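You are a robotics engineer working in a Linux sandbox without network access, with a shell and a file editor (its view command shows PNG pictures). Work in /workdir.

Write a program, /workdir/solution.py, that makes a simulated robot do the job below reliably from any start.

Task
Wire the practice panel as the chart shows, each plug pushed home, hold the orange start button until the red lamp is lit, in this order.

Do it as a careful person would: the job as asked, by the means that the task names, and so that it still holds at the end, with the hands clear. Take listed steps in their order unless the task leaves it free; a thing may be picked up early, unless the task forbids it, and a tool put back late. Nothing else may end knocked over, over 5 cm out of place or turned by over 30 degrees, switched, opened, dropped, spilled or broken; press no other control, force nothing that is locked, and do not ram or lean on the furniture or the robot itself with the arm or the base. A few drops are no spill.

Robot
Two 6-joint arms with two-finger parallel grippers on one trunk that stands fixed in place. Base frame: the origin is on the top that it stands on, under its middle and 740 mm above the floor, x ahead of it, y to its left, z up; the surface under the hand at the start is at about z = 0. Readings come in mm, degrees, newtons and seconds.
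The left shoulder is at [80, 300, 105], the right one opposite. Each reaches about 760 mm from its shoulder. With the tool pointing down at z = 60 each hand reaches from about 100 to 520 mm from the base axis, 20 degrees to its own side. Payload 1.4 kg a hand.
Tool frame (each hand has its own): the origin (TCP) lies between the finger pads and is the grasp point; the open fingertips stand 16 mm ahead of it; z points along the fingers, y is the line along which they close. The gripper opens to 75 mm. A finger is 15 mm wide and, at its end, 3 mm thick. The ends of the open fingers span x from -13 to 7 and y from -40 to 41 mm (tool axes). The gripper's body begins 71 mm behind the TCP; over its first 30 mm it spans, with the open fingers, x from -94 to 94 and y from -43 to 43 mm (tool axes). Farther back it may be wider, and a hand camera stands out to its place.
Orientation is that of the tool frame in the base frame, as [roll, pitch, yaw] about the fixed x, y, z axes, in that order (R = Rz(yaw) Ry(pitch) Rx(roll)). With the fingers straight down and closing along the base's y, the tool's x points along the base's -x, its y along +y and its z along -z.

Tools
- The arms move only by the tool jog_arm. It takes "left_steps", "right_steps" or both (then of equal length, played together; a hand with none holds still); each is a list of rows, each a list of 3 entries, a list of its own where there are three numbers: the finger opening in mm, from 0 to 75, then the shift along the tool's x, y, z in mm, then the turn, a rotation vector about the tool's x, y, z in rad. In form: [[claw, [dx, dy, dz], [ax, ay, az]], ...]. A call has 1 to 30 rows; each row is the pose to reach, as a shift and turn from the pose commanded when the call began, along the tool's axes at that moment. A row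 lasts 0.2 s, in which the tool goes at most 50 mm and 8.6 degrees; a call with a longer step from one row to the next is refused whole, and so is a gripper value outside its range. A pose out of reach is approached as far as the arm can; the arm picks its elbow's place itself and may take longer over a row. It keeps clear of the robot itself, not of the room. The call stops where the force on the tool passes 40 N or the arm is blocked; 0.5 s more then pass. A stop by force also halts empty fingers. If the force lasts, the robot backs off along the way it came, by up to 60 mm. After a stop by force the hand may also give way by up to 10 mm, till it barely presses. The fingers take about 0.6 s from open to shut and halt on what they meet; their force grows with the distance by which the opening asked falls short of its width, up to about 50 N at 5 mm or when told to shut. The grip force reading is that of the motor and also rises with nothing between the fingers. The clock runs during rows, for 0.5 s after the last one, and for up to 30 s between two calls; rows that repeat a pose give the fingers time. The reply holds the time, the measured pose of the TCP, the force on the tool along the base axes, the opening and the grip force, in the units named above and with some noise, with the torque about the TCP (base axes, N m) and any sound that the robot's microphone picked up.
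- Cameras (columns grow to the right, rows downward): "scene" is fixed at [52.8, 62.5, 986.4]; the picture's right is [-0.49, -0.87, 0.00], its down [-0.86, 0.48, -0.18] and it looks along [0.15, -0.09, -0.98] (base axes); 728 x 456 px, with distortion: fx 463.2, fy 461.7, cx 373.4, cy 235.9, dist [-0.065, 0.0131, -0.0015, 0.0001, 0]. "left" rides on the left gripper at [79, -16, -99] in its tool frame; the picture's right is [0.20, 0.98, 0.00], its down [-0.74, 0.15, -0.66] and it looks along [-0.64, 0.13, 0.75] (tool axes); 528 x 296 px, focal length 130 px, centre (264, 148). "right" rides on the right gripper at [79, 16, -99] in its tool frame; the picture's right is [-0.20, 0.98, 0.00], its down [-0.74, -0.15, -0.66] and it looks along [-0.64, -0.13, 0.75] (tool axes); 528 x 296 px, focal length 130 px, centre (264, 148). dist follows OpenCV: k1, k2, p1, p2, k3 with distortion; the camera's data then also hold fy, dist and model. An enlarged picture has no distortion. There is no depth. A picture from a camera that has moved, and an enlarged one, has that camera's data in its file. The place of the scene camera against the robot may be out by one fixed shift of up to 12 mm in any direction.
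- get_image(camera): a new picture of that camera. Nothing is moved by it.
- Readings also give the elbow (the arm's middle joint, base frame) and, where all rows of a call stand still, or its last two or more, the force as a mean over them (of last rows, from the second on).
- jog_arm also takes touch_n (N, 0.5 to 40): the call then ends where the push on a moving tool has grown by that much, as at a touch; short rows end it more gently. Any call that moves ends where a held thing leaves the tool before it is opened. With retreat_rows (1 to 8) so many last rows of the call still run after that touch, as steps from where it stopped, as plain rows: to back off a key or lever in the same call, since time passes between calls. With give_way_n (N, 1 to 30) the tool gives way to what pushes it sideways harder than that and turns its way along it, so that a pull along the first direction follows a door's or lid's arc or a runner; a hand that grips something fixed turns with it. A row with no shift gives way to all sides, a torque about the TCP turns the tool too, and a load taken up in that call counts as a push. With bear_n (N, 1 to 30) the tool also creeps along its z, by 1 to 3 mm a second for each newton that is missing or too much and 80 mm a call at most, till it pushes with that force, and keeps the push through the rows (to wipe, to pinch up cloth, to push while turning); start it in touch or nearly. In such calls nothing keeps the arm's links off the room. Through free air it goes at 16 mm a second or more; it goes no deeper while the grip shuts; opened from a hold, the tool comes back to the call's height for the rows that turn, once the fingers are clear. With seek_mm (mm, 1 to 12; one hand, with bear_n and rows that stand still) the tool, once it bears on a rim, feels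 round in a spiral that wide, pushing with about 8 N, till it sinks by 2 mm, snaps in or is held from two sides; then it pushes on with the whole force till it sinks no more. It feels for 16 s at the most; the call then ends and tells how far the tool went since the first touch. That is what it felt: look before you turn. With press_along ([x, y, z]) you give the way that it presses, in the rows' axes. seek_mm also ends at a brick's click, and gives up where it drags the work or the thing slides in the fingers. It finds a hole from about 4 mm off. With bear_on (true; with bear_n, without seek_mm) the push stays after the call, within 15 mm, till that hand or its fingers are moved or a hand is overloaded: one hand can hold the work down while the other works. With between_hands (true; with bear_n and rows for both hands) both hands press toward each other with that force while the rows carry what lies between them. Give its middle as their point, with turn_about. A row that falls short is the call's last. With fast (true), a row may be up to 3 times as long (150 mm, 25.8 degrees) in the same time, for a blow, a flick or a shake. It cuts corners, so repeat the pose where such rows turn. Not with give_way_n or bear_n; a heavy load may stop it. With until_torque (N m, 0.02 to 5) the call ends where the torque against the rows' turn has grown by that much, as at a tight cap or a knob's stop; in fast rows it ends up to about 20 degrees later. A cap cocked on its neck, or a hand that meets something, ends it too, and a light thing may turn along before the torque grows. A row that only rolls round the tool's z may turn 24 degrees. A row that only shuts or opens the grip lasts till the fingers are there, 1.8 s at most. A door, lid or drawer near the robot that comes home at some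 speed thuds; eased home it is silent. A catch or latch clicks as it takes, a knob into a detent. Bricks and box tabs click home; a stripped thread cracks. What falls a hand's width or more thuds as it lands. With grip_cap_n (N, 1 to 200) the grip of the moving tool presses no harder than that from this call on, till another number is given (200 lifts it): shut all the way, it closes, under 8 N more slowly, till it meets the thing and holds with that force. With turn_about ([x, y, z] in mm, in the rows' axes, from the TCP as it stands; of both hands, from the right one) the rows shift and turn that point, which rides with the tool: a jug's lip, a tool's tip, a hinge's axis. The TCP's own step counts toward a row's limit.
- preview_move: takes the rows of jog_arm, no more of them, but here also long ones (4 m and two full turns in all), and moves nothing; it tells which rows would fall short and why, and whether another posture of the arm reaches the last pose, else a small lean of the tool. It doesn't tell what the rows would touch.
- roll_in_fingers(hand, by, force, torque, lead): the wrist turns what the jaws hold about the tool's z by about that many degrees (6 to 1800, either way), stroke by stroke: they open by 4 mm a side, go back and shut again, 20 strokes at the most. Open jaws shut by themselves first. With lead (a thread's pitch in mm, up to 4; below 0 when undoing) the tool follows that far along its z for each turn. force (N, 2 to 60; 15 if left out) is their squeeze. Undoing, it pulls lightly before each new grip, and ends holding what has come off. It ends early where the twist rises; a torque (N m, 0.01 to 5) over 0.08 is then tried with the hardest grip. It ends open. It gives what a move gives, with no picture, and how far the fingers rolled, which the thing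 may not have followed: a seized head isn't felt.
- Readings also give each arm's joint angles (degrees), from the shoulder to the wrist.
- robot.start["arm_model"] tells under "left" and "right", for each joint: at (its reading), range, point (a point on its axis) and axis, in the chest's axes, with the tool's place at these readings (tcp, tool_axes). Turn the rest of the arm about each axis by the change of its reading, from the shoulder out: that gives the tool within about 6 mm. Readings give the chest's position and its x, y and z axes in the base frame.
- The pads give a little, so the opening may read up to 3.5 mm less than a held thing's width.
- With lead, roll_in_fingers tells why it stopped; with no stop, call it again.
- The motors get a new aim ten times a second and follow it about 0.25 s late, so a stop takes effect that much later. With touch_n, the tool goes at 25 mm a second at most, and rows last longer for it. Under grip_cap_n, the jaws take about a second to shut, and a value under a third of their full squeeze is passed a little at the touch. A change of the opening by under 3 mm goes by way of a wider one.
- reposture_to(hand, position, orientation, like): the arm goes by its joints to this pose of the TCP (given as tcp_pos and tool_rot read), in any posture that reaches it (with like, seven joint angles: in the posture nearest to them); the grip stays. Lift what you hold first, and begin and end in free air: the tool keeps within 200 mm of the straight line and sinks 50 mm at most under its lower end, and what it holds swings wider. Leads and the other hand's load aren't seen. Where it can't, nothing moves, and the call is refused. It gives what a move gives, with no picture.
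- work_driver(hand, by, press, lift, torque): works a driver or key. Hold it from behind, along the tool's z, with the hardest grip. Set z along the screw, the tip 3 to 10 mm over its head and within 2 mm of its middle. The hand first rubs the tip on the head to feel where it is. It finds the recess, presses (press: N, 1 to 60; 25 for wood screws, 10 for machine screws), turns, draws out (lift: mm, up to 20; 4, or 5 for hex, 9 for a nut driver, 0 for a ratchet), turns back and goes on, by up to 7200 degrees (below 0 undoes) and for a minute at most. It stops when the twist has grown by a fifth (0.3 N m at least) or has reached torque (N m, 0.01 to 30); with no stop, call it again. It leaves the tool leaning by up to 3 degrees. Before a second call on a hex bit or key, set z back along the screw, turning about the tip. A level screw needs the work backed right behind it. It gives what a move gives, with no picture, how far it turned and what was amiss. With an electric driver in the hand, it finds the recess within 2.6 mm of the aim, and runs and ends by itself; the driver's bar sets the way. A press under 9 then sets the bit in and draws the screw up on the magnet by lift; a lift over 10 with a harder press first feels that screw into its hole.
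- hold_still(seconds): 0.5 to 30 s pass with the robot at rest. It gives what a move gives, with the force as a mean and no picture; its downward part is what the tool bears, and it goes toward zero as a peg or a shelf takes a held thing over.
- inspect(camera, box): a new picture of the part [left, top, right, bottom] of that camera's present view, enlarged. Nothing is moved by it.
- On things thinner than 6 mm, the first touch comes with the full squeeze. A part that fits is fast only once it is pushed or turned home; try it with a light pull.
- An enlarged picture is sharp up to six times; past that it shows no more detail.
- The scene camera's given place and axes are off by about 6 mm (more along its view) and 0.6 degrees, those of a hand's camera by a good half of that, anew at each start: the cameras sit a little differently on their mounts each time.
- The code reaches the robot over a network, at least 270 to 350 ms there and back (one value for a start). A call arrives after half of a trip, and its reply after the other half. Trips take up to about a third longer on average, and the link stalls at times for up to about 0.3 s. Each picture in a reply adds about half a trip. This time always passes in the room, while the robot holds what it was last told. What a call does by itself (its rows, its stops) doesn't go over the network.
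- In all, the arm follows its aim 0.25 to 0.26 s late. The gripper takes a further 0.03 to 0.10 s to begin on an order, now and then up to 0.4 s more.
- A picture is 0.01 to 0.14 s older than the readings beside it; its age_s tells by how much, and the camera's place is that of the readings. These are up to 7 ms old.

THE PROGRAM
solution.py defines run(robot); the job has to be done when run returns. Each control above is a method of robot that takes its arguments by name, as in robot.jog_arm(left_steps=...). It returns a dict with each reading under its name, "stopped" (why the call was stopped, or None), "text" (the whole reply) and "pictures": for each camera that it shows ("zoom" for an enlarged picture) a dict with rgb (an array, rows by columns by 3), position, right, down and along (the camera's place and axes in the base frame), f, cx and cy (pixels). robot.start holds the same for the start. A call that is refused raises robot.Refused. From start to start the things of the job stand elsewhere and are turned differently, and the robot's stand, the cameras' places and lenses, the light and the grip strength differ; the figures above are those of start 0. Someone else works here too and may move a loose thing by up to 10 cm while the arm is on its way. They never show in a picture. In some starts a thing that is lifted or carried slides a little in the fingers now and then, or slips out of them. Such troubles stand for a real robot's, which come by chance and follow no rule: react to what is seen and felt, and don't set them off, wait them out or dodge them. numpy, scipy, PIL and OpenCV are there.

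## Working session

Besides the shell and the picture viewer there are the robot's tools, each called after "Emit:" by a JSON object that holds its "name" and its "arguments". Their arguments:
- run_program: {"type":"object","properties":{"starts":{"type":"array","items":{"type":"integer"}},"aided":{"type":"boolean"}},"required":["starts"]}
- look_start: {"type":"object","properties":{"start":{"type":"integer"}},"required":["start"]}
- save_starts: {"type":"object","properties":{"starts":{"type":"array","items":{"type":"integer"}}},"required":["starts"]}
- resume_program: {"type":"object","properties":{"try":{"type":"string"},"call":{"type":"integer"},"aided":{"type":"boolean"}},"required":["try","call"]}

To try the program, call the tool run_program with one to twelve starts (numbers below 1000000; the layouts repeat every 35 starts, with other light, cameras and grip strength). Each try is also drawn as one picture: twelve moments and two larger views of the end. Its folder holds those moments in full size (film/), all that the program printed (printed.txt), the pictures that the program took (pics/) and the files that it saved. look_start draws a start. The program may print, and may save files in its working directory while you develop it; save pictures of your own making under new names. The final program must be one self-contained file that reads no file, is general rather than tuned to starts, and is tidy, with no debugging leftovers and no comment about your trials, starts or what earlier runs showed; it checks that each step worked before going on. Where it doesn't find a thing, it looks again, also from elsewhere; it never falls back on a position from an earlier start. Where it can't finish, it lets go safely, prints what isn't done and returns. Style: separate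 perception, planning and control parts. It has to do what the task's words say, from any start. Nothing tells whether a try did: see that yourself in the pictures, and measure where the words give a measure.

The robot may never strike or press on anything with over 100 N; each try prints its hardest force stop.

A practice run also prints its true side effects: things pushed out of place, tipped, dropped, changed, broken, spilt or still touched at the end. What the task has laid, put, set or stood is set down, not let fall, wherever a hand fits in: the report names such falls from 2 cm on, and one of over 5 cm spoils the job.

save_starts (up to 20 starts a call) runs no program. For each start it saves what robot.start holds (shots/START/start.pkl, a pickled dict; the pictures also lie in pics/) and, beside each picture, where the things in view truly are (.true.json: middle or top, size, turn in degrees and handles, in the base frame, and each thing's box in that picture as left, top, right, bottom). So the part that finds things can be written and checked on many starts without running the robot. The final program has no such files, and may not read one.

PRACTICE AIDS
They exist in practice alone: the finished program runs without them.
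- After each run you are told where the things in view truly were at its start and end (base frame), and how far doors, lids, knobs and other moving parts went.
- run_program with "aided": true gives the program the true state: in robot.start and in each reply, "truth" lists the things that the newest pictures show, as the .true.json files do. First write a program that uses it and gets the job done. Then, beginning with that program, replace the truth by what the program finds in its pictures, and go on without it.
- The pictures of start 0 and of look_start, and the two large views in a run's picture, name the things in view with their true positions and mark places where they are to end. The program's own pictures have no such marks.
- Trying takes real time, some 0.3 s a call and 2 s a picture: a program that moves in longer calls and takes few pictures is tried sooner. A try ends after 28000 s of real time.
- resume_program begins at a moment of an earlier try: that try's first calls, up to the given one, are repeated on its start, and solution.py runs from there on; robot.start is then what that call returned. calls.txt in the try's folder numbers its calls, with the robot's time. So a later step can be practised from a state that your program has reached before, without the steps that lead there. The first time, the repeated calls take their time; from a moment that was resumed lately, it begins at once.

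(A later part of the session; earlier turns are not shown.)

View /workdir/runs/037_start713/film.png

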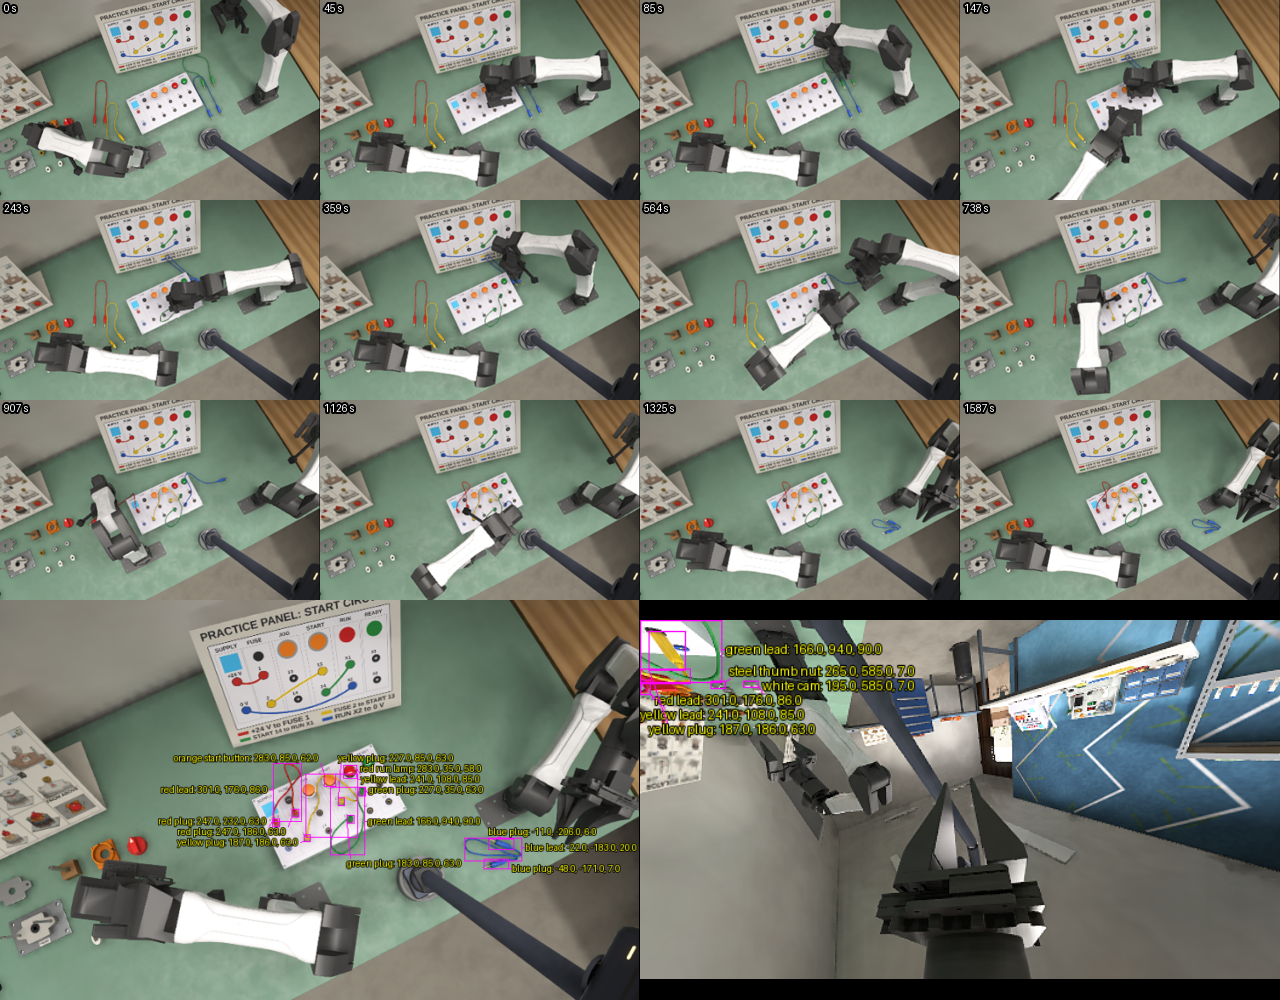

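View /workdir/runs/037_start714/film.png

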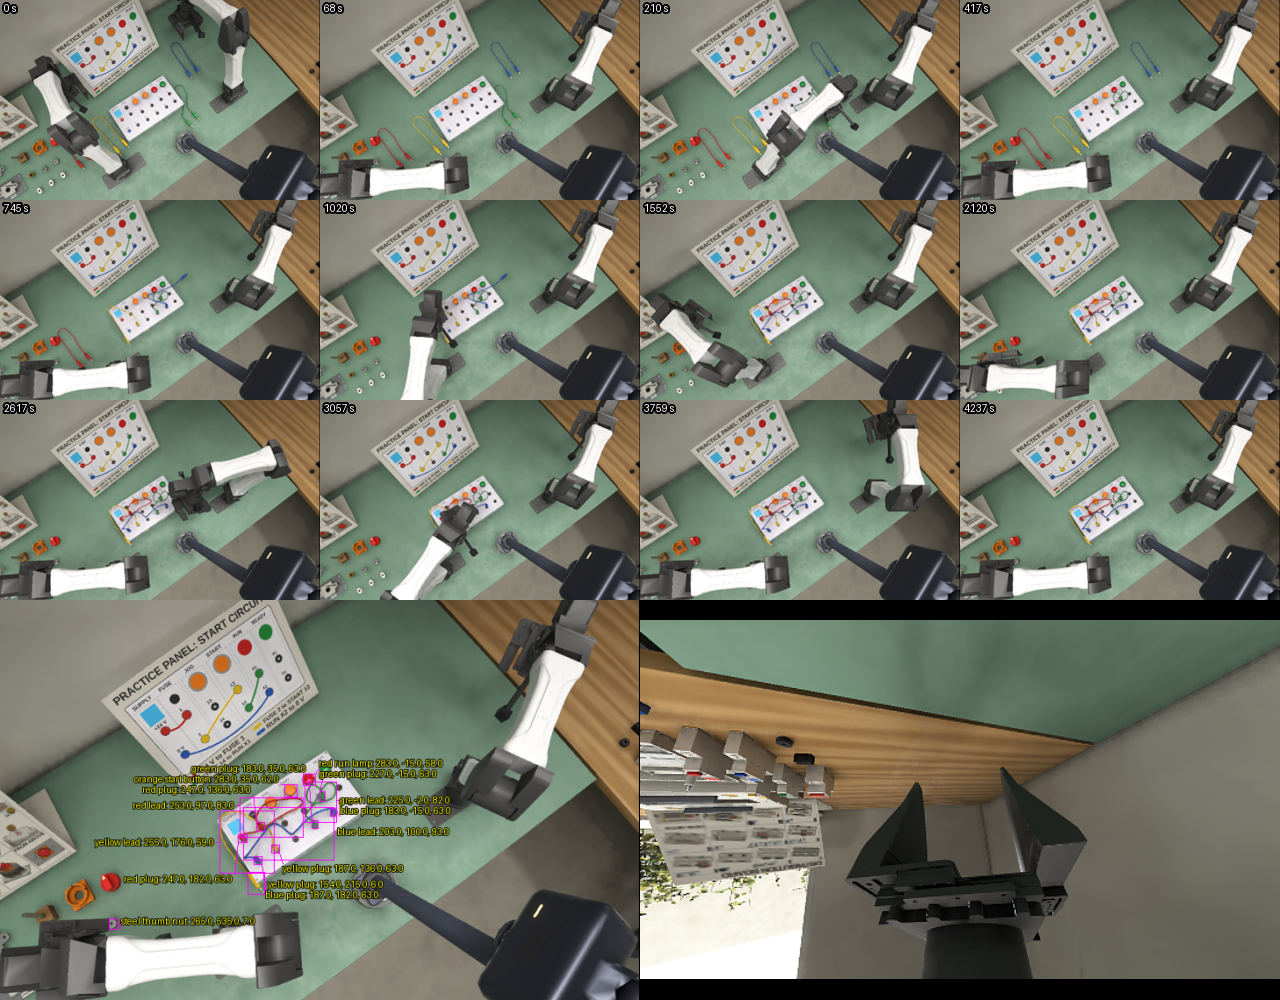

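```bash
cd /workdir && cat parts/h_skills.py
```

```text
# ======================================================================================================
# Skills: what one arm does by sight
# ======================================================================================================

HOME_TOLERANCE = 1.3


def is_home(rise):
    return rise is not None and rise < HOME_TOLERANCE


class Worker:
    """An arm with its planner and its camera. Its partner works the other arm, and watches when it plugs in.

    held is the pose of the plug in its fingers. far_end is where the lead's other plug is, and anchor the same
    if that one is seated."""

    def __init__(self, room, arm, other):
        self.room, self.arm, self.planner = room, arm, Planner(room, arm, other)
        self.partner = self.colour = self.held = self.anchor = self.far_end = None
        self.seats, self.resting, self.watching = [], False, False

    def travel(self, goal, opening=None):
        """Go to a tool pose by a free route."""
        arm, loaded = self.arm, self.held is not None
        arm.opening, arm.model.fix = arm.opening if opening is None else opening, IDENTITY
        self.resting = self.watching = False
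        for _ in range(2):
            route = self.planner.route(arm.model.solve(goal)[0], max(arm.gap, arm.opening), self.held, self.anchor if loaded else None)
            if route is None:
                raise Setback(f'the {arm.name} arm has no free route')
            hindrance = arm.move(route, 0.7 if loaded else 1.0)
            if hindrance == MET:
                break
            if length(arm.tool[:3, 3] - goal[:3, 3]) < 15:
                return
        self.planner.shun(goal)
        raise Setback(f'the {arm.name} arm {hindrance or SHORT} on its way')

    def lift(self, height):
        """Raise the tool straight up, as far as the arm can."""
        for rise in (height, height / 2, height / 4):
            with suppress(Setback):
                return self.arm.glide(shifted(self.arm.tool, rise * UP))

    def rest(self):
        """Draw the arm back to its own side."""
        for choice in [] if self.resting else self.planner.rests()[:4]:
            try:
                self.travel(choice.tool, WIDE_OPEN)
                self.resting = True
                break
            except Setback:
                self.lift(30)
        if not self.resting:
            raise Setback(f'the {self.arm.name} arm cannot draw back')

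    # --- Seeing ---

    def sight(self, points):
        """Look at some points. If the panel is in the view, learn from it where the hand truly is."""
        view = self.arm.look(points)
        if locate_on_panel(view):
            self.arm.model.learn(self.arm.q, view.pose)
        return view

    def sight_fingers(self):
        """Learn where the camera sits on the hand from the open fingers, until two pictures agree on it."""
        arm = self.arm
        if len(self.seats) < 2 or np.sort(length(np.array(self.seats) - arm.model.seat[:3, 3]))[1] > 0.7:
            seat = find_camera_seat(arm.look_at_hand(cube(FINGER_MARK * [1, 0, 0.7], [1, 60, 22])), arm.gap)
            if seat is not None:
                self.seats.append(seat[:3, 3])
                arm.model.seat = pose(seat[:3, :3], np.median(self.seats, 0))

    def calibrate(self):
        """Learn the camera's seat and the arm's errors from several views of the fingers and the panel."""
        self.sight_fingers()
        for choice in self.planner.unlike(self.planner.outlooks(PANEL_TOP * UP, [130.0, 190.0], 45), 9):
            with suppress(Setback):
                self.travel(choice.tool, WIDE_OPEN)
                self.sight_fingers()
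                self.sight(cube(PANEL_TOP * UP, [115, 180, 0]))
            if len(self.arm.model.sightings) >= 4:
                break

    def watch(self, socket):
        """Go to where the camera has a socket and the partner's plug in view from the side, if it can."""
        for choice in self.planner.unlike(self.planner.lookouts(top_of(socket))[:80], 3):
            with suppress(Setback):
                self.travel(choice.tool, WIDE_OPEN)
                self.watching = self.sight(disc(top_of(socket), 90)).located
            if self.watching:
                break

    def sight_lying(self, plug, radius):
        """The loose plug that is nearest to where one was, and the other plugs in view; or None.

        Beside the panel a single view may mislead, so there the known pose stands while the view bears it out."""
        middle, crowded = apply(plug, PLUG_MIDDLE), self.room.crowds(plug)
        for wider in (1, 1.6):
            near_panel = radius > 100 and self.room.solid_distance(middle) < 60
            view = (self.sight if near_panel else self.arm.look)(disc(middle, wider * radius))
            ignored = unlikely_pixels(view, self.room)
            found = {colour: find_lying_plugs(view, colour, ignored, plug if colour == self.colour else None)
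                     for colour in LEAD_COLOURS}
            own = sorted(found.pop(self.colour), key=lambda sighting: length(sighting.middle - middle) - 30 * sighting.worth)
            off, askew = (length(own[0].middle - middle), angle_between(own[0].pose[:3, 2], plug[:3, 2])) if own else (radius, 0)
            others = [sighting.pose for sighting in sum(found.values(), own[1:])]
            if crowded and (off > 7 or askew > 15) and bears_out(view, self.colour, plug):
                return plug, others
            if off < radius:
                return own[0].pose, others

    def sight_rise(self, socket):
        """How far a plug stands out of a socket that is in view; None if none is seen in it."""
        lookers = [self] + [self.partner] * self.partner.watching
        views = [worker.sight(cube(top_of(socket) + 15 * UP, [45, 45, 20])) for worker in lookers]
        rises = [find_standing_plug(view, self.colour, socket) for view in views if view.located]
        rises = [rise for rise in rises if rise is not None]
        return np.mean(rises) if rises else None

    def examine(self, socket):
        """How far a plug stands out of a socket, looked at from several sides; None if the socket is empty."""
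        rises = []
        for choice in self.planner.unlike(self.planner.outlooks(top_of(socket) + 15 * UP, [110.0, 150.0], 25, (25, 40)), 4):
            with suppress(Setback):
                self.travel(choice.tool, WIDE_OPEN)
                rises += [rise for rise in [self.sight_rise(socket)] if rise is not None]
            if len(rises) > 1 or rises and rises[0] < HOME_TOLERANCE / 2:
                break
        return np.mean(rises) if rises else None

    def look_over(self, sockets):
        """Which of some sockets are not seen to have their plugs home, from a few places well clear of the leads."""
        unseen = set(sockets)
        choices = self.planner.outlooks(PANEL_TOP * UP + [-20, 0, 0], [190.0, 240.0], 70, (25, 40, 55))
        for choice in self.planner.unlike(choices, 2):
            with suppress(Setback):
                if unseen:
                    self.travel(choice.tool, WIDE_OPEN)
                    self.sight(cube(PANEL_TOP * UP, [115, 180, 0]))
                for socket in sorted(unseen):
                    self.colour = self.room.seated[socket]
                    unseen -= {socket} if is_home(self.sight_rise(socket)) else set()
        return unseen

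    def check_grip(self):
        if not HELD_GAPS[0] < self.arm.gap < HELD_GAPS[1]:
            self.held = None
            raise Setback(f'the {self.colour} plug is not in the fingers')

    def sight_held(self, own, side=None):
        """See how the plug lies in the fingers, in a view of the hand's own camera and maybe one from the side."""
        self.check_grip()
        own.pose = self.arm.model.seat
        if side:
            side.pose = inv(self.arm.tool) @ side.pose
        for views in [[own, side], [side], [own]] if side else [[own]]:
            sighting = find_held_plug(views, self.colour, self.held)
            if sighting:
                self.held = sighting.pose
                return sighting

    def check_held(self):
        """Look at the plug in the fingers, and make sure that it is not held the wrong way round."""
        view = self.arm.look_at_hand(cube(PINCH + [12, 0, 10], [36, 12, 30]))
        sighting = self.sight_held(view)
        if sighting and grip_angle(self.held) > 0 and is_reversed(view, self.colour, sighting):
            raise Setback(f'the {self.colour} plug is held the wrong way round')

    def sight_socket(self, socket):
        """Where the held pin's tip is from the top of a socket, by pictures that show both."""
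        close, wide = (np.r_[disc(top_of(socket), radius), apply(self.arm.tool, cube(PINCH, 10))] for radius in (52, 130))
        own = self.sight(close)
        if not own.located and not self.sight(wide).located:
            raise Setback(f'the {self.arm.name} camera does not make out the panel around socket {socket}')
        self.sight_held(own, self.partner.sight(close) if self.partner.watching else None)
        return apply(self.arm.tool @ self.held, PIN_TIP) - top_of(socket)

    # --- Picking up and laying down ---

    def can_take(self, grasp):
        over, down = self.arm.model.solve(np.array([shifted(grasp.tool, rise * grasp.way) for rise in (30, -4)]))[0]
        route = self.planner.route(over, PICK_OPENING)
        return route is not None and self.arm.can_follow([*route, down])

    def choose_grasp(self, plug, others):
        """A good grasp near the hand's present pose that the robot agrees to."""
        for _ in range(6):
            choices = self.planner.grasps(plug, others)[:40]
            if not choices:
                break
            grasp = min(choices, key=lambda c: c.cost + length(change_between(self.arm.tool, c.tool)[:3]) / 30)
            if self.can_take(grasp):
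                return grasp
            self.planner.shun(grasp.tool)
        raise Setback(f'the {self.arm.name} hand cannot take the {self.colour} plug where it lies')

    def approach(self, plug, grasp, others):
        """Come close over a loose plug, following it by sight. Gives its pose and the grasp."""
        for _ in range(4):
            self.travel(shifted(grasp.tool, 70 * grasp.way), PICK_OPENING)
            seen = self.sight_lying(plug, 130)
            if not seen:
                raise Setback(f'no {self.colour} plug lies under the {self.arm.name} hand')
            before, (plug, others) = grasp, seen
            grasp = self.choose_grasp(plug, others)
            if length(change_between(before.tool, grasp.tool)) < 45:
                self.arm.opening = grasp.opening
                self.arm.settle(shifted(grasp.tool, 24 * grasp.way), PINCH, 3)
                before, (plug, others) = grasp, self.sight_lying(plug, 55) or (plug, others)
                grasp = self.choose_grasp(plug, others)
                if length(change_between(before.tool, grasp.tool)) < 20:
                    return plug, grasp
        raise Setback(f'the {self.colour} plug does not lie still')

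    def grip(self, held):
        self.arm.set_fingers(0, grip_cap_n=200)
        self.held = held
        self.check_grip()

    def let_go(self):
        self.arm.set_fingers(RELEASE_OPENING)
        self.held = None
        self.lift(60)

    def take(self, plug, grasp, others):
        """Set the fingertips on the ground to both sides of a loose plug and grip it. Gives the grasp that was used."""
        arm = self.arm
        plug, grasp = self.approach(plug, grasp, others)
        arm.opening = grasp.opening
        try:
            arm.settle(shifted(grasp.tool, 13 * grasp.way), PINCH, 1.5)
            arm.glide(shifted(grasp.tool, -2 * grasp.way), 0.15, pressing=True)
            arm.bear(shifted(grasp.tool, -2 * UP), SHUT_TIPS, 2.5)
            miss = arm.tool[:3, 3] - grasp.tool[:3, 3]
            if length(miss[:2]) > 7.5 or miss[2] > 10:
                self.lift(40)
                raise Setback(f'the {arm.name} hand does not get down to the {self.colour} plug')
            self.grip(held_plug(grip_angle(inv(arm.tool) @ plug)))
        except Setback:
            self.planner.shun(grasp.tool)
            raise
        return grasp

    def pick_up(self, grasp):
        self.arm.glide(shifted(self.arm.tool, 40 * grasp.way))
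        self.check_held()

    def drag(self, taker):
        """Slide the gripped plug along the table to where the taker can take it better. Tells whether there was room."""
        drags = self.planner.drags(self.held, self.anchor)
        if drags:
            end = taker.planner.handiest(drags, self.held).tool
            for tool in (shifted(self.arm.tool, 5 * UP), end, shifted(end, -5 * UP)):
                self.arm.glide(tool, 0.2)
            self.let_go()
        return bool(drags)

    def lay_down(self, berth):
        self.travel(shifted(berth.tool, 50 * UP))
        self.arm.glide(shifted(berth.tool, -2 * UP), 0.2, pressing=True)
        self.let_go()

    # --- Turning the plug in the fingers ---

    def pivot(self, toward):
        """Turn the plug in a light grip by leading its pin against the panel's wall until it lies flat on it."""
        arm = self.arm
        choices = self.planner.pivots(self.held, arm.tool[:3, 3], toward, self.far_end, self.anchor)
        if not choices:
            raise Setback('there is no place to turn the plug')
        end, way = choices[0].tool, choices[0].way
        start = self.planner.pivot_start(self.held, end, way)
        self.travel(shifted(start, 45 * UP))
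        self.sight(disc(apply(end, PINCH) - 50 * way - 13 * UP, 85))
        self.check_grip()
        arm.settle(start, PINCH, 2)
        arm.set_fingers(0, grip_cap_n=2)
        try:
            beyond, apart = 10.0, np.inf
            for _ in range(5):
                arm.glide(shifted(end, -beyond * way), 0.1, pressing=True)
                before, apart = apart, (apply(arm.tool, PINCH) - apply(end, PINCH)) @ way + 3.5
                if apart < 0 or before - apart < 0.6:
                    break
                beyond += min(1.5 + 1.2 * apart, 6)
            pressed = arm.tool
            arm.glide(shifted(pressed, -4 * way), pressing=True)
        finally:
            arm.set_fingers(0, grip_cap_n=200)
        self.held = held_plug(grip_angle(inv(pressed) @ frame(-UP, way, UP)), grip_place(self.held)[0] - 1, 2.5)
        arm.glide(shifted(arm.tool, 12 * way))
        self.lift(50)
        self.check_held()

    def is_straight(self):
        return bool(GRIP_ANGLES[0] < grip_angle(self.held) < GRIP_ANGLES[1])

    def straighten(self, toward):
        """Bring the plug nearly in line with the fingers."""
        for _ in range(4):
            if not self.is_straight():
                self.pivot(toward)
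        if not self.is_straight():
            raise Setback(f'the {self.colour} plug does not turn in the fingers')

    # --- Plugging in ---

    def upright(self):
        """The tool's rotation in which the held plug points straight down."""
        return turn_onto((self.arm.tool @ self.held)[:3, 2], -UP) @ self.arm.tool[:3, :3]

    def line_up(self, socket):
        """Bring the pin's tip just over the socket's hole."""
        arm = self.arm
        for step in range(7):
            off = self.sight_socket(socket)
            lean, tip = angle_between((arm.tool @ self.held)[:3, 2], -UP), apply(self.held, PIN_TIP)
            if not GRIP_ANGLES[0] - 5 < grip_angle(self.held) < GRIP_ANGLES[1] + 4:
                raise Setback(f'the {self.colour} plug lies askew in the fingers')
            if off[2] < -2:
                self.lift(20)
            elif length(off[:2]) < 0.7 + 0.12 * step and off[2] < 6.5 and lean < 3:
                return
            else:
                height = 6 if off[2] > 14 else 3.5
                R = self.upright() if height > 5 or lean > 1.8 else arm.tool[:3, :3]
                arm.settle(placed(R, tip, top_of(socket) + height * UP), tip, 0.1 + 0.12 * height)

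    def enter(self, socket):
        """Lower the pin gently. Tells whether it went into the socket."""
        hindrance = self.arm.bear(shifted(self.arm.tool, -11 * UP), apply(self.held, PIN_TIP), 3, 0.08)
        off = self.sight_socket(socket)
        if hindrance:
            raise Setback(f'the {self.arm.name} hand {hindrance}')
        return off[2] < -3 and length(off[:2]) < 3

    def push_home(self, socket):
        """Push a plug whose pin is in the socket until it snaps in. Tells whether it went as deep as it should."""
        arm, front, since = self.arm, self.held[:3, 3], len(self.arm.rig.sounds)
        home, snapped = placed(self.upright(), front, top_of(socket)), False
        for force in (EASY_FORCE, SNAP_FORCE):
            hindrance, snapped = arm.bear(home, front, force), arm.rig.heard('snap', since)
            if hindrance == MET or snapped:
                break
        arm.bear(home, front, 2, 0.3)
        self.check_grip()
        self.sight(disc(top_of(socket), 52))
        return apply(arm.tool, front)[2] - SOCKET_TOP < (2.1 if snapped else 1.0)

    def sweep(self, socket):
        """Push aside, with the held plug, any lead that hangs over a socket and gets under the plug's front."""
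        self.line_up(socket)
        if self.arm.move(self.planner.stir(self.held, self.room.blocked.count(socket)), 0.25) == MET:
            raise Setback(f'the {self.arm.name} hand {MET}')

    def draw_out(self):
        """Pull the held plug straight out of its socket, harder until it comes."""
        start = self.arm.tool
        for force in (0, EASY_FORCE / 2, EASY_FORCE, SNAP_FORCE):
            self.arm.bear(shifted(start, 25 * UP), self.held[:3, 3], -force, 0.3)
            if self.arm.tool[2, 3] > start[2, 3] + PIN_LENGTH:
                break
        self.arm.glide(shifted(start, 30 * UP))

    def plug_in(self, socket):
        """Lead the pin into the socket and push it home. Tells whether that worked; if not, the plug is held above."""
        with suppress(Setback):
            for _ in range(2):
                if socket in self.room.blocked:
                    self.sweep(socket)
                self.line_up(socket)
                if self.enter(socket) and self.push_home(socket):
                    return True
                self.room.blocked.append(socket)
                self.draw_out()
        self.check_grip()
        self.lift(35)
        return False

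    def leave_seated(self, socket):
        """Let go of a plug in a socket. Tells whether it is then seen to be home."""
        self.room.seated[socket] = self.colour
        self.planner.shunned.clear()
        self.let_go()
        return is_home(self.sight_rise(socket))

    def insert(self, socket):
        """Put the held plug into a socket, from one side after another. Tells whether it was seen to stay home."""
        tried = []
        for _ in range(3):
            self.partner.rest()
            self.straighten(top_of(socket))
            choices = self.planner.insertions(self.held, socket, self.anchor)
            if not choices:
                raise Setback(f'the {self.arm.name} hand cannot reach socket {socket}')
            tool = min(choices, key=lambda c: c.cost + 5 * sum(length(change_between(c.tool, t)[:3]) < 35 for t in tried)).tool
            with suppress(Setback):
                self.travel(shifted(tool, (PIN_LENGTH + 30) * UP))
                self.check_grip()
                self.partner.watch(socket)
                if self.plug_in(socket):
                    return self.leave_seated(socket)
            self.check_grip()
            tried += [tool] * self.is_straight()
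        raise Blockage(f'the {self.colour} plug does not go into socket {socket}')

    def unplug(self, socket, rise=0.0):
        """Take hold of a plug that stands in a socket, and draw it out."""
        held = held_plug(BEST_GRIP_ANGLE, sunk=3.0)
        choices = self.planner.insertions(held, socket)
        if not choices:
            raise Setback(f'the {self.arm.name} hand cannot reach socket {socket}')
        self.travel(shifted(choices[0].tool, 60 * UP), PICK_OPENING)
        try:
            for height in (35, rise):
                self.sight(disc(top_of(socket), 70))
                self.arm.settle(shifted(choices[0].tool, height * UP), PINCH, 1.2)
        except Setback:
            self.planner.shun(choices[0].tool)
            self.let_go()
            raise
        self.grip(held)
        self.draw_out()
        self.check_held()

    def tow(self, plug):
        """Pull a plug out into the open by its lead, whose other plug the hand holds."""
        for choice in self.planner.unlike(self.planner.tows(self.held, plug)[:12], 3):
            with suppress(Setback):
                self.travel(choice.tool)
                break
        self.check_held()

    # --- Pressing the button ---

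    def hold_start(self, press):
        """Hold START down until the RUN lamp is seen to light. Tells whether it did."""
        arm, around = self.arm, disc((top_of('START') + top_of('RUN')) / 2, 85)
        self.travel(shifted(press.tool, 70 * UP), 0)
        for height in (20, 4):
            self.sight(around)
            arm.settle(shifted(press.tool, height * UP), SHUT_TIPS, 1.5)
        try:
            if not self.sight(around).located:
                raise Setback(f'the {arm.name} camera does not make out the button')
            for force in (5, 5, 9, 9, 14, 14):
                arm.bear(shifted(press.tool, -BUTTON_TRAVEL * UP), SHUT_TIPS, force)
                arm.rig.call('hold_still', seconds=2)
                if lamp_is_lit(self.sight(around)):
                    return True
            return False
        finally:
            self.lift(70)
```

```bash
cd /workdir && cat parts/f_planning.py
```

```text
# ======================================================================================================
# Planning
# ======================================================================================================

BEST_GRIP_ANGLE, GRIP_ANGLES = 30.0, (10.0, 43.0)
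PICK_OPENING, RELEASE_OPENING, WIDE_OPEN = 27.0, 20.0, 74.0
PIVOT_HEIGHT, PIVOT_SWING, WRIST_GIVE = 65.0, 54.0, 5.0
LEASH, EASY_FORCE, SNAP_FORCE = 255.0, 12.0, 20.0

# Ways to straddle a plug: the opening, how askew and how far off its middle the plug may lie, the least free room, the cost.
STRADDLES = [(PICK_OPENING, 20, 0, 0, 0), (38, 40, 0, 0, 0.5), (19, 11, 0, 0, 4.5), (19, 11, 2.5, 0, 5.5),
             (19, 11, -2.5, 0, 5.5), (19, 11, 4.5, -2, 7), (19, 11, -4.5, -2, 7)]


def hand_balls(opening, camera_y):
    """Balls (x, y, z, radius) that cover a hand with some room for error, in the tool's frame."""
    finger = [(5, 14, 2), (-2, 14, 2), (3.5, 5, 3.5), (-9, 5, 3.5), (2, -8, 5.5), (-20, -7, 5.5), (-27, -15, 7), (0, -24, 8),
              (-35, -24, 8), (-44, -34, 10), (-2, -44, 11), (-28, -44, 11), (-53, -44, 11), (-67, -53, 12), (-82, -62, 14)]
    return np.array([(x, side * (opening / 2 + 0.8 * r), z, r) for x, z, r in finger for side in (-1, 1)]
                    + [(x, y, -77, 18) for x in (-6, -44, -82) for y in (-30, 0, 30)]
                    + [(-44, 0, z, 38) for z in (-110, -140, -170)]
                    + [(20, 0, -122, 16), (55, camera_y / 2, -118, 16), (88, camera_y, -109, 26)])


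def plug_balls(held):
    along = np.array([(16, 2.5), (8, 2.5), (-4, 6.5), (-17, 6.5), (-30, 6.5)])
    return np.c_[apply(held, along[:, :1] * UP), along[:, 1]]


def tilted(camera_side, tilt):
    """Tool rotations with the fingers down and the camera toward a level direction, sunk by a tilt."""
    angle = np.radians(tilt)[..., None]
    return frame(-np.cos(angle) * UP - np.sin(angle) * camera_side, np.cross(camera_side, UP), np.zeros(3))[..., :3, :3]


def shortfall(value, wanted):
    return np.maximum(1 - value / wanted, 0) ** 2


def overreach(sites, far_end, free):
    """The cost of taking a plug so far from its lead's other plug that this one may be dragged along."""
    return 0 if far_end is None else np.maximum(length(sites - far_end) - free, 0) / 25


@dataclass
class Choice:
    """A planned tool pose, what it costs, and the direction and the finger opening that belong to it."""
    cost: float
    tool: np.ndarray
    way: np.ndarray = None
    opening: float = None


def least_cost(choices):
    return choices[0].cost if choices else 999.0


def is_shallow(grasp):
    """A hand that leans sideways, or squeezes in beside something, holds a plug only by the fingers' ends."""
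    return abs(grasp.tool[2, 1]) > 0.2 or grasp.opening < PICK_OPENING


@dataclass
class Room:
    """What the hands have to keep clear of. A socket is listed as blocked each time a plug fails to go in."""
    pole: np.ndarray
    chart: np.ndarray = None
    seated: dict = field(default_factory=dict)
    blocked: list = field(default_factory=list)

    def plug_distance(self, points):
        return reduce(np.minimum, [segment_distance(points, top_of(socket), top_of(socket) + 65 * UP) - PLUG_RADIUS
                                   for socket in self.seated], np.full(points.shape[:-1], 999.0))

    def sight_room(self, eyes, target):
        """How far the lines of sight to a target pass from the seated plugs."""
        return self.plug_distance(target + np.linspace(0, 1, 25)[:, None] * (eyes - target)[:, None]).min(1)

    def solid_distance(self, points):
        """How far points are from the panel and the plugs in it."""
        return np.minimum(box_distance(points, *FIXED_BOXES[0]), self.plug_distance(points))

    def crowds(self, plug):
        """Whether a loose plug is so near the panel that it may hang or lean, or be partly hidden."""
        return self.solid_distance(apply(plug, PLUG_ENDS)).min() < 35

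    def distance(self, points):
        x, _, z = np.moveaxis(points, -1, 0)
        from_pole = length(points[..., :2] - self.pole[:2])
        distances = [z, BACK_WALL - x, from_pole - 26, np.maximum(from_pole - 52, z - 40), self.plug_distance(points)]
        distances += [box_distance(points, *box) for box in FIXED_BOXES]
        if self.chart is None:
            distances.append(box_distance(points, *CHART_ZONE))
        else:
            local = apply(inv(self.chart), points)
            behind = box_distance(local, CHART_SIZE * [0, -0.5, 0], CHART_SIZE * [1, 0.5, 1])
            distances.append(np.maximum(local @ CHART_NORMAL, behind) - 10)
        return reduce(np.minimum, distances)


class Planner:
    """Chooses poses and routes for one arm while the other stands still. It shuns postures that have failed."""

    def __init__(self, room, arm, other):
        self.room, self.arm, self.other, self.shunned = room, arm, other, []

    def shun(self, tool):
        self.shunned.append(self.arm.model.solve(tool)[0])

    def own_room(self, q, balls):
        """The least free room between a hand and its own arm or the camera pole, for a stack of joint angles."""
        model = self.arm.model
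        hand, joints = apply(model.tool(q), balls[:, :3]), model.skeleton(q)
        upper_arm = joints[:, :1] + np.linspace(0, 0.8, 6)[:, None] * (joints[:, 1:2] - joints[:, :1])
        distances = [length(hand[:, :, None] - upper_arm[:, None]).min(2) - 42, length(hand[..., :2] - self.room.pole[:2]) - 26,
                     segment_distance(hand, model.foot, model.foot + 90 * UP) - 50]
        return (reduce(np.minimum, distances) - balls[:, 3]).min(1)

    def other_distance(self, points):
        other = self.other
        chain = [other.model.foot, *other.model.skeleton(other.q)]
        rods = [*zip(chain, chain[1:], (55, 50, 45, 45, 42)), (chain[4], other.tool[:3, 3], 65), (chain[4], other.camera[:3, 3], 40)]
        return reduce(np.minimum, [segment_distance(points, a, b) - radius for a, b, radius in rods])

    def clearance(self, q, opening, held=None):
        """The least free room around the arm for a stack of joint angles."""
        model = self.arm.model
        balls = hand_balls(opening, model.seat[1, 3])
        balls = balls if held is None else np.r_[balls, plug_balls(held)]
        joints = model.skeleton(q)
        links = [joints[:, k] + share * (joints[:, k + 1] - joints[:, k]) for k in (0, 1) for share in (0.25, 0.5, 0.75, 1)]
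        points = np.concatenate([apply(model.tool(q), balls[:, :3]), np.stack(links, 1), joints[:, 3:]], 1)
        distances = np.minimum(self.room.distance(points), self.other_distance(points)) - np.r_[balls[:, 3], [45] * 8, 42, 42]
        return np.minimum(distances.min(1), self.own_room(q, balls))

    @staticmethod
    def slack(tools, anchor):
        """How much farther the hand can take a lead from its fixed end."""
        return np.full(tools.shape[:-2], LEASH) - (0 if anchor is None else length(tools[..., :3, 3] - anchor))

    def rate(self, stages, opening, least=0.0, wanted=12.0, held=None, anchor=None):
        """What it costs to go through each row of tool poses (stage, option, 4, 4); infinite where it cannot."""
        stages = np.asarray(stages)
        q, margin = self.arm.model.solve(stages)
        margin = margin.min(0)
        costs, able = np.full(len(margin), np.inf), np.flatnonzero(margin > 1.5)
        if len(able):
            q = q[:, able]
            clear = np.min([self.clearance(stage, opening, held) for stage in q], 0)
            clear = np.minimum(clear, self.slack(stages[:, able], anchor).min(0))
            twist = ((q[0, :, 4] - 90) / 60) ** 2 + (q[0, :, 5] / 150) ** 2
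            twist += sum(9 * shortfall(length(q - failed).min(0), 50) for failed in self.shunned)
            costs[able] = np.where(clear < least, np.inf, twist + 4 * shortfall(margin[able], 10) + 4 * shortfall(clear, wanted))
        return costs

    @staticmethod
    def ranked(costs, tools, ways=None, opening=None):
        return [Choice(costs[i], tools[i], None if ways is None else ways[i], opening)
                for i in np.argsort(costs) if np.isfinite(costs[i])]

    def rests(self):
        """Folded poses off to the arm's own side, where it is out of the way and out of the picture."""
        model = self.arm.model
        ahead, outward = bearing(model.base[:3, 0]), np.sign(model.kinematics.foot[1])
        swing, reach = grid(np.r_[-30:91:15.0], [230.0, 270.0])
        way = heading(ahead + outward * swing)
        tools = pose(tilted(-way, np.full(len(way), 35.0)), model.foot + reach[:, None] * way + 200 * UP)
        return self.ranked(self.rate([tools], WIDE_OPEN, 5, 60) + ((swing - 55) / 50) ** 2 + reach / 200, tools)

    def outlooks(self, target, stand_off, clearance, tilts=(10, 25, 40, 55), slants=(0,)):
        """Poses from which the camera has a target in free view: ahead of the fingers, or by a slant between them."""
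        azimuth, tilt, roll, distance, slant = grid(np.r_[0:360:20.0], tilts, [-30.0, 0, 30], stand_off, slants)
        R = tilted(heading(azimuth), tilt) @ turn(UP, roll)
        tools = pose(R, target - distance[:, None] * (R @ turn([0, 1, 0], -slant))[:, :, 2])
        hidden = shortfall(self.room.sight_room(apply(tools, self.arm.model.seat[:3, 3]), target), 12)
        return self.ranked(self.rate([tools], WIDE_OPEN, clearance, clearance + 30) + (tilt / 90) ** 2 + 2 * hidden, tools)

    def lookouts(self, target):
        """Outlooks from which the plug in the other hand is seen from the side."""
        choices = self.outlooks(target, [130.0, 170.0, 220.0, 280.0, 350.0], 20, (0, 12, 24, 36, 48), (0, 25, 50))
        for choice in choices:
            sight = apply(choice.tool, self.arm.model.seat[:3, 3]) - target
            sideways, steepness = abs(unit(sight) @ self.other.tool[:3, 1]), dip(-sight)
            hidden = self.room.sight_room(np.array([target + sight]), target + 20 * UP)[0] < 4
            choice.cost += 8 * shortfall(sideways, 0.85) + 20 * (sideways < 0.35) + 3 * hidden + length(sight) / 150
            choice.cost += ((steepness - 35) / 14) ** 4
        return sorted((choice for choice in choices if choice.cost < 20), key=lambda choice: choice.cost)

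    def vantages(self, target):
        """Three outlooks that have a place on the table in view past the panel, from the most different sides."""
        choices = self.outlooks(target, [130.0, 180.0], 35)
        for choice in choices:
            eye = apply(choice.tool, self.arm.model.seat[:3, 3])
            choice.way, choice.cost = unit(eye - target), choice.cost + 6 * (past_panel(eye, target) < 3)
        choices.sort(key=lambda choice: choice.cost)
        return self.unlike(choices, 3, np.degrees([choice.way for choice in choices]))

    def unlike(self, choices, count, marks=None):
        """The best choice and others that differ most from it and from each other: in some marks, or in joint angles."""
        if marks is None:
            marks = self.arm.model.solve(np.array([choice.tool for choice in choices]).reshape(-1, 4, 4))[0]
        costs, taken = np.array([choice.cost for choice in choices]), [0][:len(choices)]
        while 0 < len(taken) < min(count, len(choices)):
            taken.append(int((length(marks[:, None] - marks[taken]).min(1) - 12 * costs).argmax()))
        return [choices[i] for i in taken]

    def grasps(self, plug, others=()):
        """Ways to take a loose plug by its body, best first. Each way is the direction to come in from."""
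        model, axis, shut, choices = self.arm.model, plug[:3, 2], hand_balls(0, 0), []
        azimuth, tip, lean = grid(np.r_[0:360:9.0], np.r_[-24:25:8.0], np.r_[-24:25:8.0])
        turns = tilted(heading(bearing(axis) + azimuth), -tip) @ turn([1, 0, 0], lean)
        across, skew, along = np.moveaxis(axis @ turns, 1, 0)
        skew, to_turn = np.degrees(np.arcsin(skew.clip(-1, 1))), np.abs(np.degrees(np.arctan2(across, along)) - BEST_GRIP_ANGLE)
        plain = np.minimum(to_turn / 15 + 3 * (to_turn > PIVOT_SWING + 6), 8 + np.abs(along))
        plain += (lean / 9) ** 2 + (skew / 16) ** 2
        for opening, most_skew, aside, least, extra in STRADDLES:
            fair = (np.abs(skew) < most_skew) & (plain + extra < least_cost(choices) + 2)
            R, balls = turns[fair], hand_balls(opening, model.seat[1, 3])
            if not len(R):
                continue
            tools = placed(R, PINCH + [0, aside, 0], apply(plug, [0, 0, -HOLD_BACK]))
            ways = unit(UP - R[:, 2:, 1] * R[:, :, 1] - 0.5 * R[:, :, 2])
            costs = plain[fair] + extra + self.rate([shifted(tools, rise * ways) for rise in (8, 45)], opening, least, 5)
            hand = apply(shifted(tools, -2 * UP), balls[:, :3])
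            sunk = (self.room.solid_distance(hand) - balls[:, 3])[:, 8:].min(1)
            on_button = (box_distance(hand, *BUTTON_ZONE) < balls[:, 3]).any(1)
            on_seated = (self.room.plug_distance(apply(tools, shut[:, :3])) < shut[:, 3]).any(1)
            costs += np.where(on_button | on_seated | (sunk < least - 2), np.inf, 3 * shortfall(sunk, 8))
            costs += 6 * shortfall(self.own_room(model.solve(tools)[0], balls), 30)
            costs += 2 * (past_panel(apply(tools, model.seat[:3, 3]) + 24 * ways, apply(plug, PLUG_MIDDLE)) < 3)
            tips = apply(tools, [[1, side * (opening / 2 + 1.5), FINGER_TIP] for side in (-1, 1)])
            for other in others:
                costs += 12 * shortfall(segment_distance(tips, *apply(other, PLUG_ENDS)).min(1) - PLUG_RADIUS, 9)
            choices = sorted(choices + self.ranked(costs, tools, ways, opening), key=lambda choice: choice.cost)
        return choices

    def pivots(self, held, here, toward, far_end=None, anchor=None):
        """Poses in which a wall of the panel has turned a held plug upright. Each way leads back from that wall.

        To spare the wrist, the hand may come at the wall askew."""
        angle = grip_angle(held)
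        turned = np.clip(BEST_GRIP_ANGLE - WRIST_GIVE * np.sign(angle - BEST_GRIP_ANGLE) - angle, -PIVOT_SWING, PIVOT_SWING)
        walls, outs = square_outline(PIVOT_HEIGHT * UP, PANEL_HALF, 11)
        site, askew, extra = grid(np.arange(len(walls)), np.r_[-30:31:6.0], [0.0, 10.0])
        sites, ways = walls[site] + PLUG_RADIUS * outs[site], heading(bearing(outs[site]) + askew)
        tools = placed(tilted(np.sign(turned) * ways, angle + turned - np.sign(turned) * extra), PINCH, sites)
        start = self.pivot_start(held, tools, ways)
        costs = self.rate([tools, start, shifted(start, 45 * UP)], 2 * PLUG_RADIUS, 0, 6, anchor=anchor)
        costs += self.rate([start], 2 * PLUG_RADIUS, 0, 6, held) / 2 + 1.5 * (extra > 0) + (askew / 18) ** 2
        costs += overreach(sites, far_end, 150)
        return self.ranked(costs + length(sites - here) / 60 + length(sites - toward) / 150, tools, ways)

    @staticmethod
    def pivot_start(held, tool, way):
        """The pose from which the pin sets out toward the wall, low enough to ride up it."""
        tip = apply(tool @ held, PIN_TIP)
        beyond = ((apply(tool, PINCH) - tip) * way).sum(-1) - PLUG_RADIUS
        return shifted(tool, (beyond[..., None] + 12) * way - np.clip(tip[..., 2:] - 24, 0, 16) * UP)

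    def insertions(self, held, socket, anchor=None):
        """Tool poses with the held plug home in a socket. The camera sees the socket, and the arm has room to push."""
        model = self.arm.model
        tools = seated_plug(socket) @ pose(turn(UP, np.r_[0:360:10.0]), np.zeros(3)) @ inv(held)
        stages = [tools, shifted(tools, (PIN_LENGTH + 4) * UP), shifted(tools, 70 * UP)]
        costs = self.rate(stages, RELEASE_OPENING, 0, 14, anchor=anchor)
        aims = model.aim_to_press(model.solve(tools)[0], held[:3, 3], SNAP_FORCE + 2)
        costs += 3 * shortfall(self.own_room(aims, hand_balls(0, model.seat[1, 3])) + 15, 25).clip(0, 3)
        costs += 3 * shortfall(model.kinematics.margin(aims) + 2, 6).clip(0, 3)
        free = self.room.sight_room(apply(stages[1], model.seat[:3, 3]), top_of(socket))
        return self.ranked(costs + np.where(free < 4, np.inf, 4 * shortfall(free, 22)), tools)

    def stir(self, held, count):
        """Joint angles that bring the held pin down beside its place, across it, round it as there is room, and back.

        From one count to the next it comes down on another side."""
        model, here = self.arm.model, self.arm.tool
        offsets = np.r_[0:25 if count == 1 else 45:4.0][:, None, None] * heading(137 * count + np.r_[0:391:15.0]) - UP
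        q, margin = model.solve(shifted(here, offsets))
        clear = self.clearance(q.reshape(-1, 6), 2 * PLUG_RADIUS, held).reshape(margin.shape)
        widest = np.cumprod((clear[1:] > min(clear[0, 0], 0) - 1) & (margin[1:] > 1), 0).sum(0)
        beside = offsets[min(widest[12], 4), 12]
        entry = model.solve(shifted(here, np.array([28 * UP, beside + 28 * UP, beside, -UP])))[0]
        return [*entry, *q[widest, np.arange(len(widest))], self.arm.q]

    def drags(self, held, anchor=None):
        """Poses to which the hand can slide a plug that it holds on the table. Each way is its pin's direction."""
        start = shifted(self.arm.tool, 6 * UP)
        azimuth, distance, twist = grid(np.r_[0:360:20.0], [35.0, 60.0], [-30.0, 0, 30])
        stages = [placed(turn(UP, share * twist) @ start[:3, :3], PINCH,
                         apply(start, PINCH) + share * distance[:, None] * heading(azimuth)) for share in (0.25, 0.6, 1)]
        plugs = stages[-1] @ held
        free = self.room.solid_distance(apply(plugs, PLUG_ENDS)).min(1)
        costs = self.rate(stages, 2 * PLUG_RADIUS, -4, 3, held, anchor) + 10 * shortfall(free, 50) + (twist / 40) ** 2
        return self.ranked(costs, stages[-1], heading(bearing(plugs[:, :3, 2])))

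    def tows(self, held, plug):
        """Poses in which the lead of a held plug has pulled its other plug out into the open."""
        azimuth, height, pull = grid(np.r_[0:360:10.0], [140.0, 220.0], [80.0, 150.0])
        ways, end = heading(azimuth), apply(plug, PLUG_ENDS[0])
        sites = end + np.sqrt((CORD_LENGTH + pull) ** 2 - height ** 2)[:, None] * ways + height[:, None] * UP
        tools = pose(tilted(heading(bearing(self.arm.model.foot - sites)), height / 6), sites)
        cord = end + np.linspace(0.1, 0.9, 17)[:, None, None] * (sites - end)
        towed = (end + (pull - 25)[:, None] * ways) * [1, 1, 0] + PLUG_RADIUS * UP
        feet = np.array([self.arm.model.foot, self.other.model.foot])
        costs = self.rate([tools], 2 * PLUG_RADIUS, 15, 50, held) + pull / 70
        cord_room = np.minimum(self.room.distance(cord), length(cord[..., None, :2] - feet[:, :2]).min(-1) - 45).min(0)
        costs += 8 * shortfall(cord_room, 10).clip(0, 3) + 10 * shortfall(self.room.solid_distance(towed).clip(0), 70)
        costs += 30 * shortfall(length(towed[:, None] - feet).min(1), 190)
        return self.ranked(costs, tools)

    def berths(self, held, near, others, far_end=None, anchor=None):
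        """Poses that lay a held plug on the open table, as flat as the hand can. Each way is its pin's direction."""
        sites = np.concatenate([square_outline(np.zeros(3), PANEL_HALF + apart, 7)[0] for apart in (70, 120)])
        site, azimuth = grid(np.arange(len(sites)), np.r_[0:360:30.0])
        side = np.sign(grip_angle(held))
        R = tilted(heading(azimuth), np.full(len(site), np.clip(grip_angle(held) - 90 * side, -24, 24)))
        tools, balls = placed(R, PINCH, sites[site]), np.r_[plug_balls(held), hand_balls(0, 0)[:4]]
        tools = shifted(tools, -(apply(tools[0], balls[:, :3])[:, 2] - balls[:, 3]).min() * UP)
        costs = self.rate([shifted(tools, rise * UP) for rise in (8, 60)], RELEASE_OPENING, 0, 6, anchor=anchor)
        costs += sum(8 * shortfall(length(sites[site] - other[:3, 3]), 70) for other in others)
        costs += overreach(sites[site], far_end, 220) + 3 * (sites[site, 0] > PANEL_HALF[0])
        return self.ranked(costs + length(sites[site] - near) / 80, tools, side * heading(azimuth))

    def handiest(self, berths, held):
        """The berth of a held plug from which this arm can take it best."""
        def cost(berth):
            grasps = self.grasps(frame(berth.way, UP, np.r_[(berth.tool @ held)[:2, 3], PLUG_RADIUS]))
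            return berth.cost + least_cost(grasps)
        return min(berths[:60:2], key=cost)

    def presses(self, button, lamp):
        """Poses with the shut fingertips on a button and a lamp in the camera's view."""
        azimuth, tilt = grid(np.r_[0:360:15.0], [0.0, 10, 20, 30])
        tools = placed(tilted(heading(azimuth), tilt), SHUT_TIPS, button)
        costs = self.rate([shifted(tools, rise * UP) for rise in (6, 35, 70)], 0, 0, 5)
        crowd = self.room.plug_distance(apply(tools, hand_balls(0, 0)[:, :3])).min(1)
        eyes = apply(tools, self.arm.model.seat[:3, 3])
        hidden = shortfall(self.room.sight_room(eyes, lamp), 20) + shortfall(angle_between(lamp - eyes, button - eyes), 12)
        return self.ranked(costs + ((tilt - 15) / 20) ** 2 + 4 * shortfall(crowd, 50) + 4 * hidden, tools)

    def route(self, goal, opening, held=None, anchor=None):
        """Joint angles to pass on the way to a goal, keeping clear of everything; None if there is no way."""
        model, ends = self.arm.model, np.array([self.arm.q, goal])
        lifted = [model.solve(shifted(model.tool(ends), rise * UP))[0] for rise in (30, 70, 130)]
        raised = [ends + [0, -back, fold, -fold / 2, 0, 0] for back, fold in ((10, 0), (20, 8), (35, 25), (45, 15))]
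        aside = [model.solve(shifted(model.tool(ends), 70 * way + 30 * UP))[0] for way in heading(np.r_[0:360:60.0])]
        for passes, leeway in ((lifted + raised, 2), (lifted + raised + aside, 7)):
            nodes = np.r_[ends, np.clip(np.concatenate(passes), *(model.kinematics.limits + [3, -3]).T)]
            order = self.cheapest_way(nodes, leeway, opening, held, anchor)
            if order:
                return nodes[order]

    def cheapest_way(self, nodes, leeway, opening, held, anchor):
        """The nodes to pass from the first to the second. No room on the way is by a leeway tighter than at the ends."""
        pairs = np.array(np.triu_indices(len(nodes), 1))
        shares = (1 - np.cos(np.linspace(0, np.pi, 17)))[:, None] / 2
        paths = nodes[pairs[0], None] + shares * (nodes[pairs[1]] - nodes[pairs[0]])[:, None]
        tools = self.arm.model.tool(paths)
        steps = length(np.diff(tools[..., :3, 3], axis=1)) + 1.5 * length(np.diff(paths, axis=1))
        clear, slack = self.clearance(paths.reshape(-1, 6), opening, held).reshape(len(paths), -1), self.slack(tools, anchor)
        over_panel = np.maximum(1 - box_distance(tools[..., :2, 3], -PANEL_HALF, PANEL_HALF) / 60, 0).clip(0, 1)
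        toll = 1 + 25 * shortfall(np.minimum(clear, slack), 30) + 8 * shortfall(tools[..., 2, 3], 110 + 90 * over_panel)
        costs = 30 + (steps * (toll[:, 1:] + toll[:, :-1]) / 2).sum(1)
        allowed = np.all([room.min(1) > min(0, room[0, 0], room[0, -1]) - leeway for room in (clear, slack)], 0)
        graph = np.zeros((len(nodes), len(nodes)))
        graph[tuple(pairs[:, allowed])] = costs[allowed]
        totals, before = dijkstra(graph, directed=False, indices=0, return_predecessors=True)
        if not np.isfinite(totals[1]):
            return []
        order = [1]
        while before[order[0]] != 0:
            order.insert(0, before[order[0]])
        return order
```

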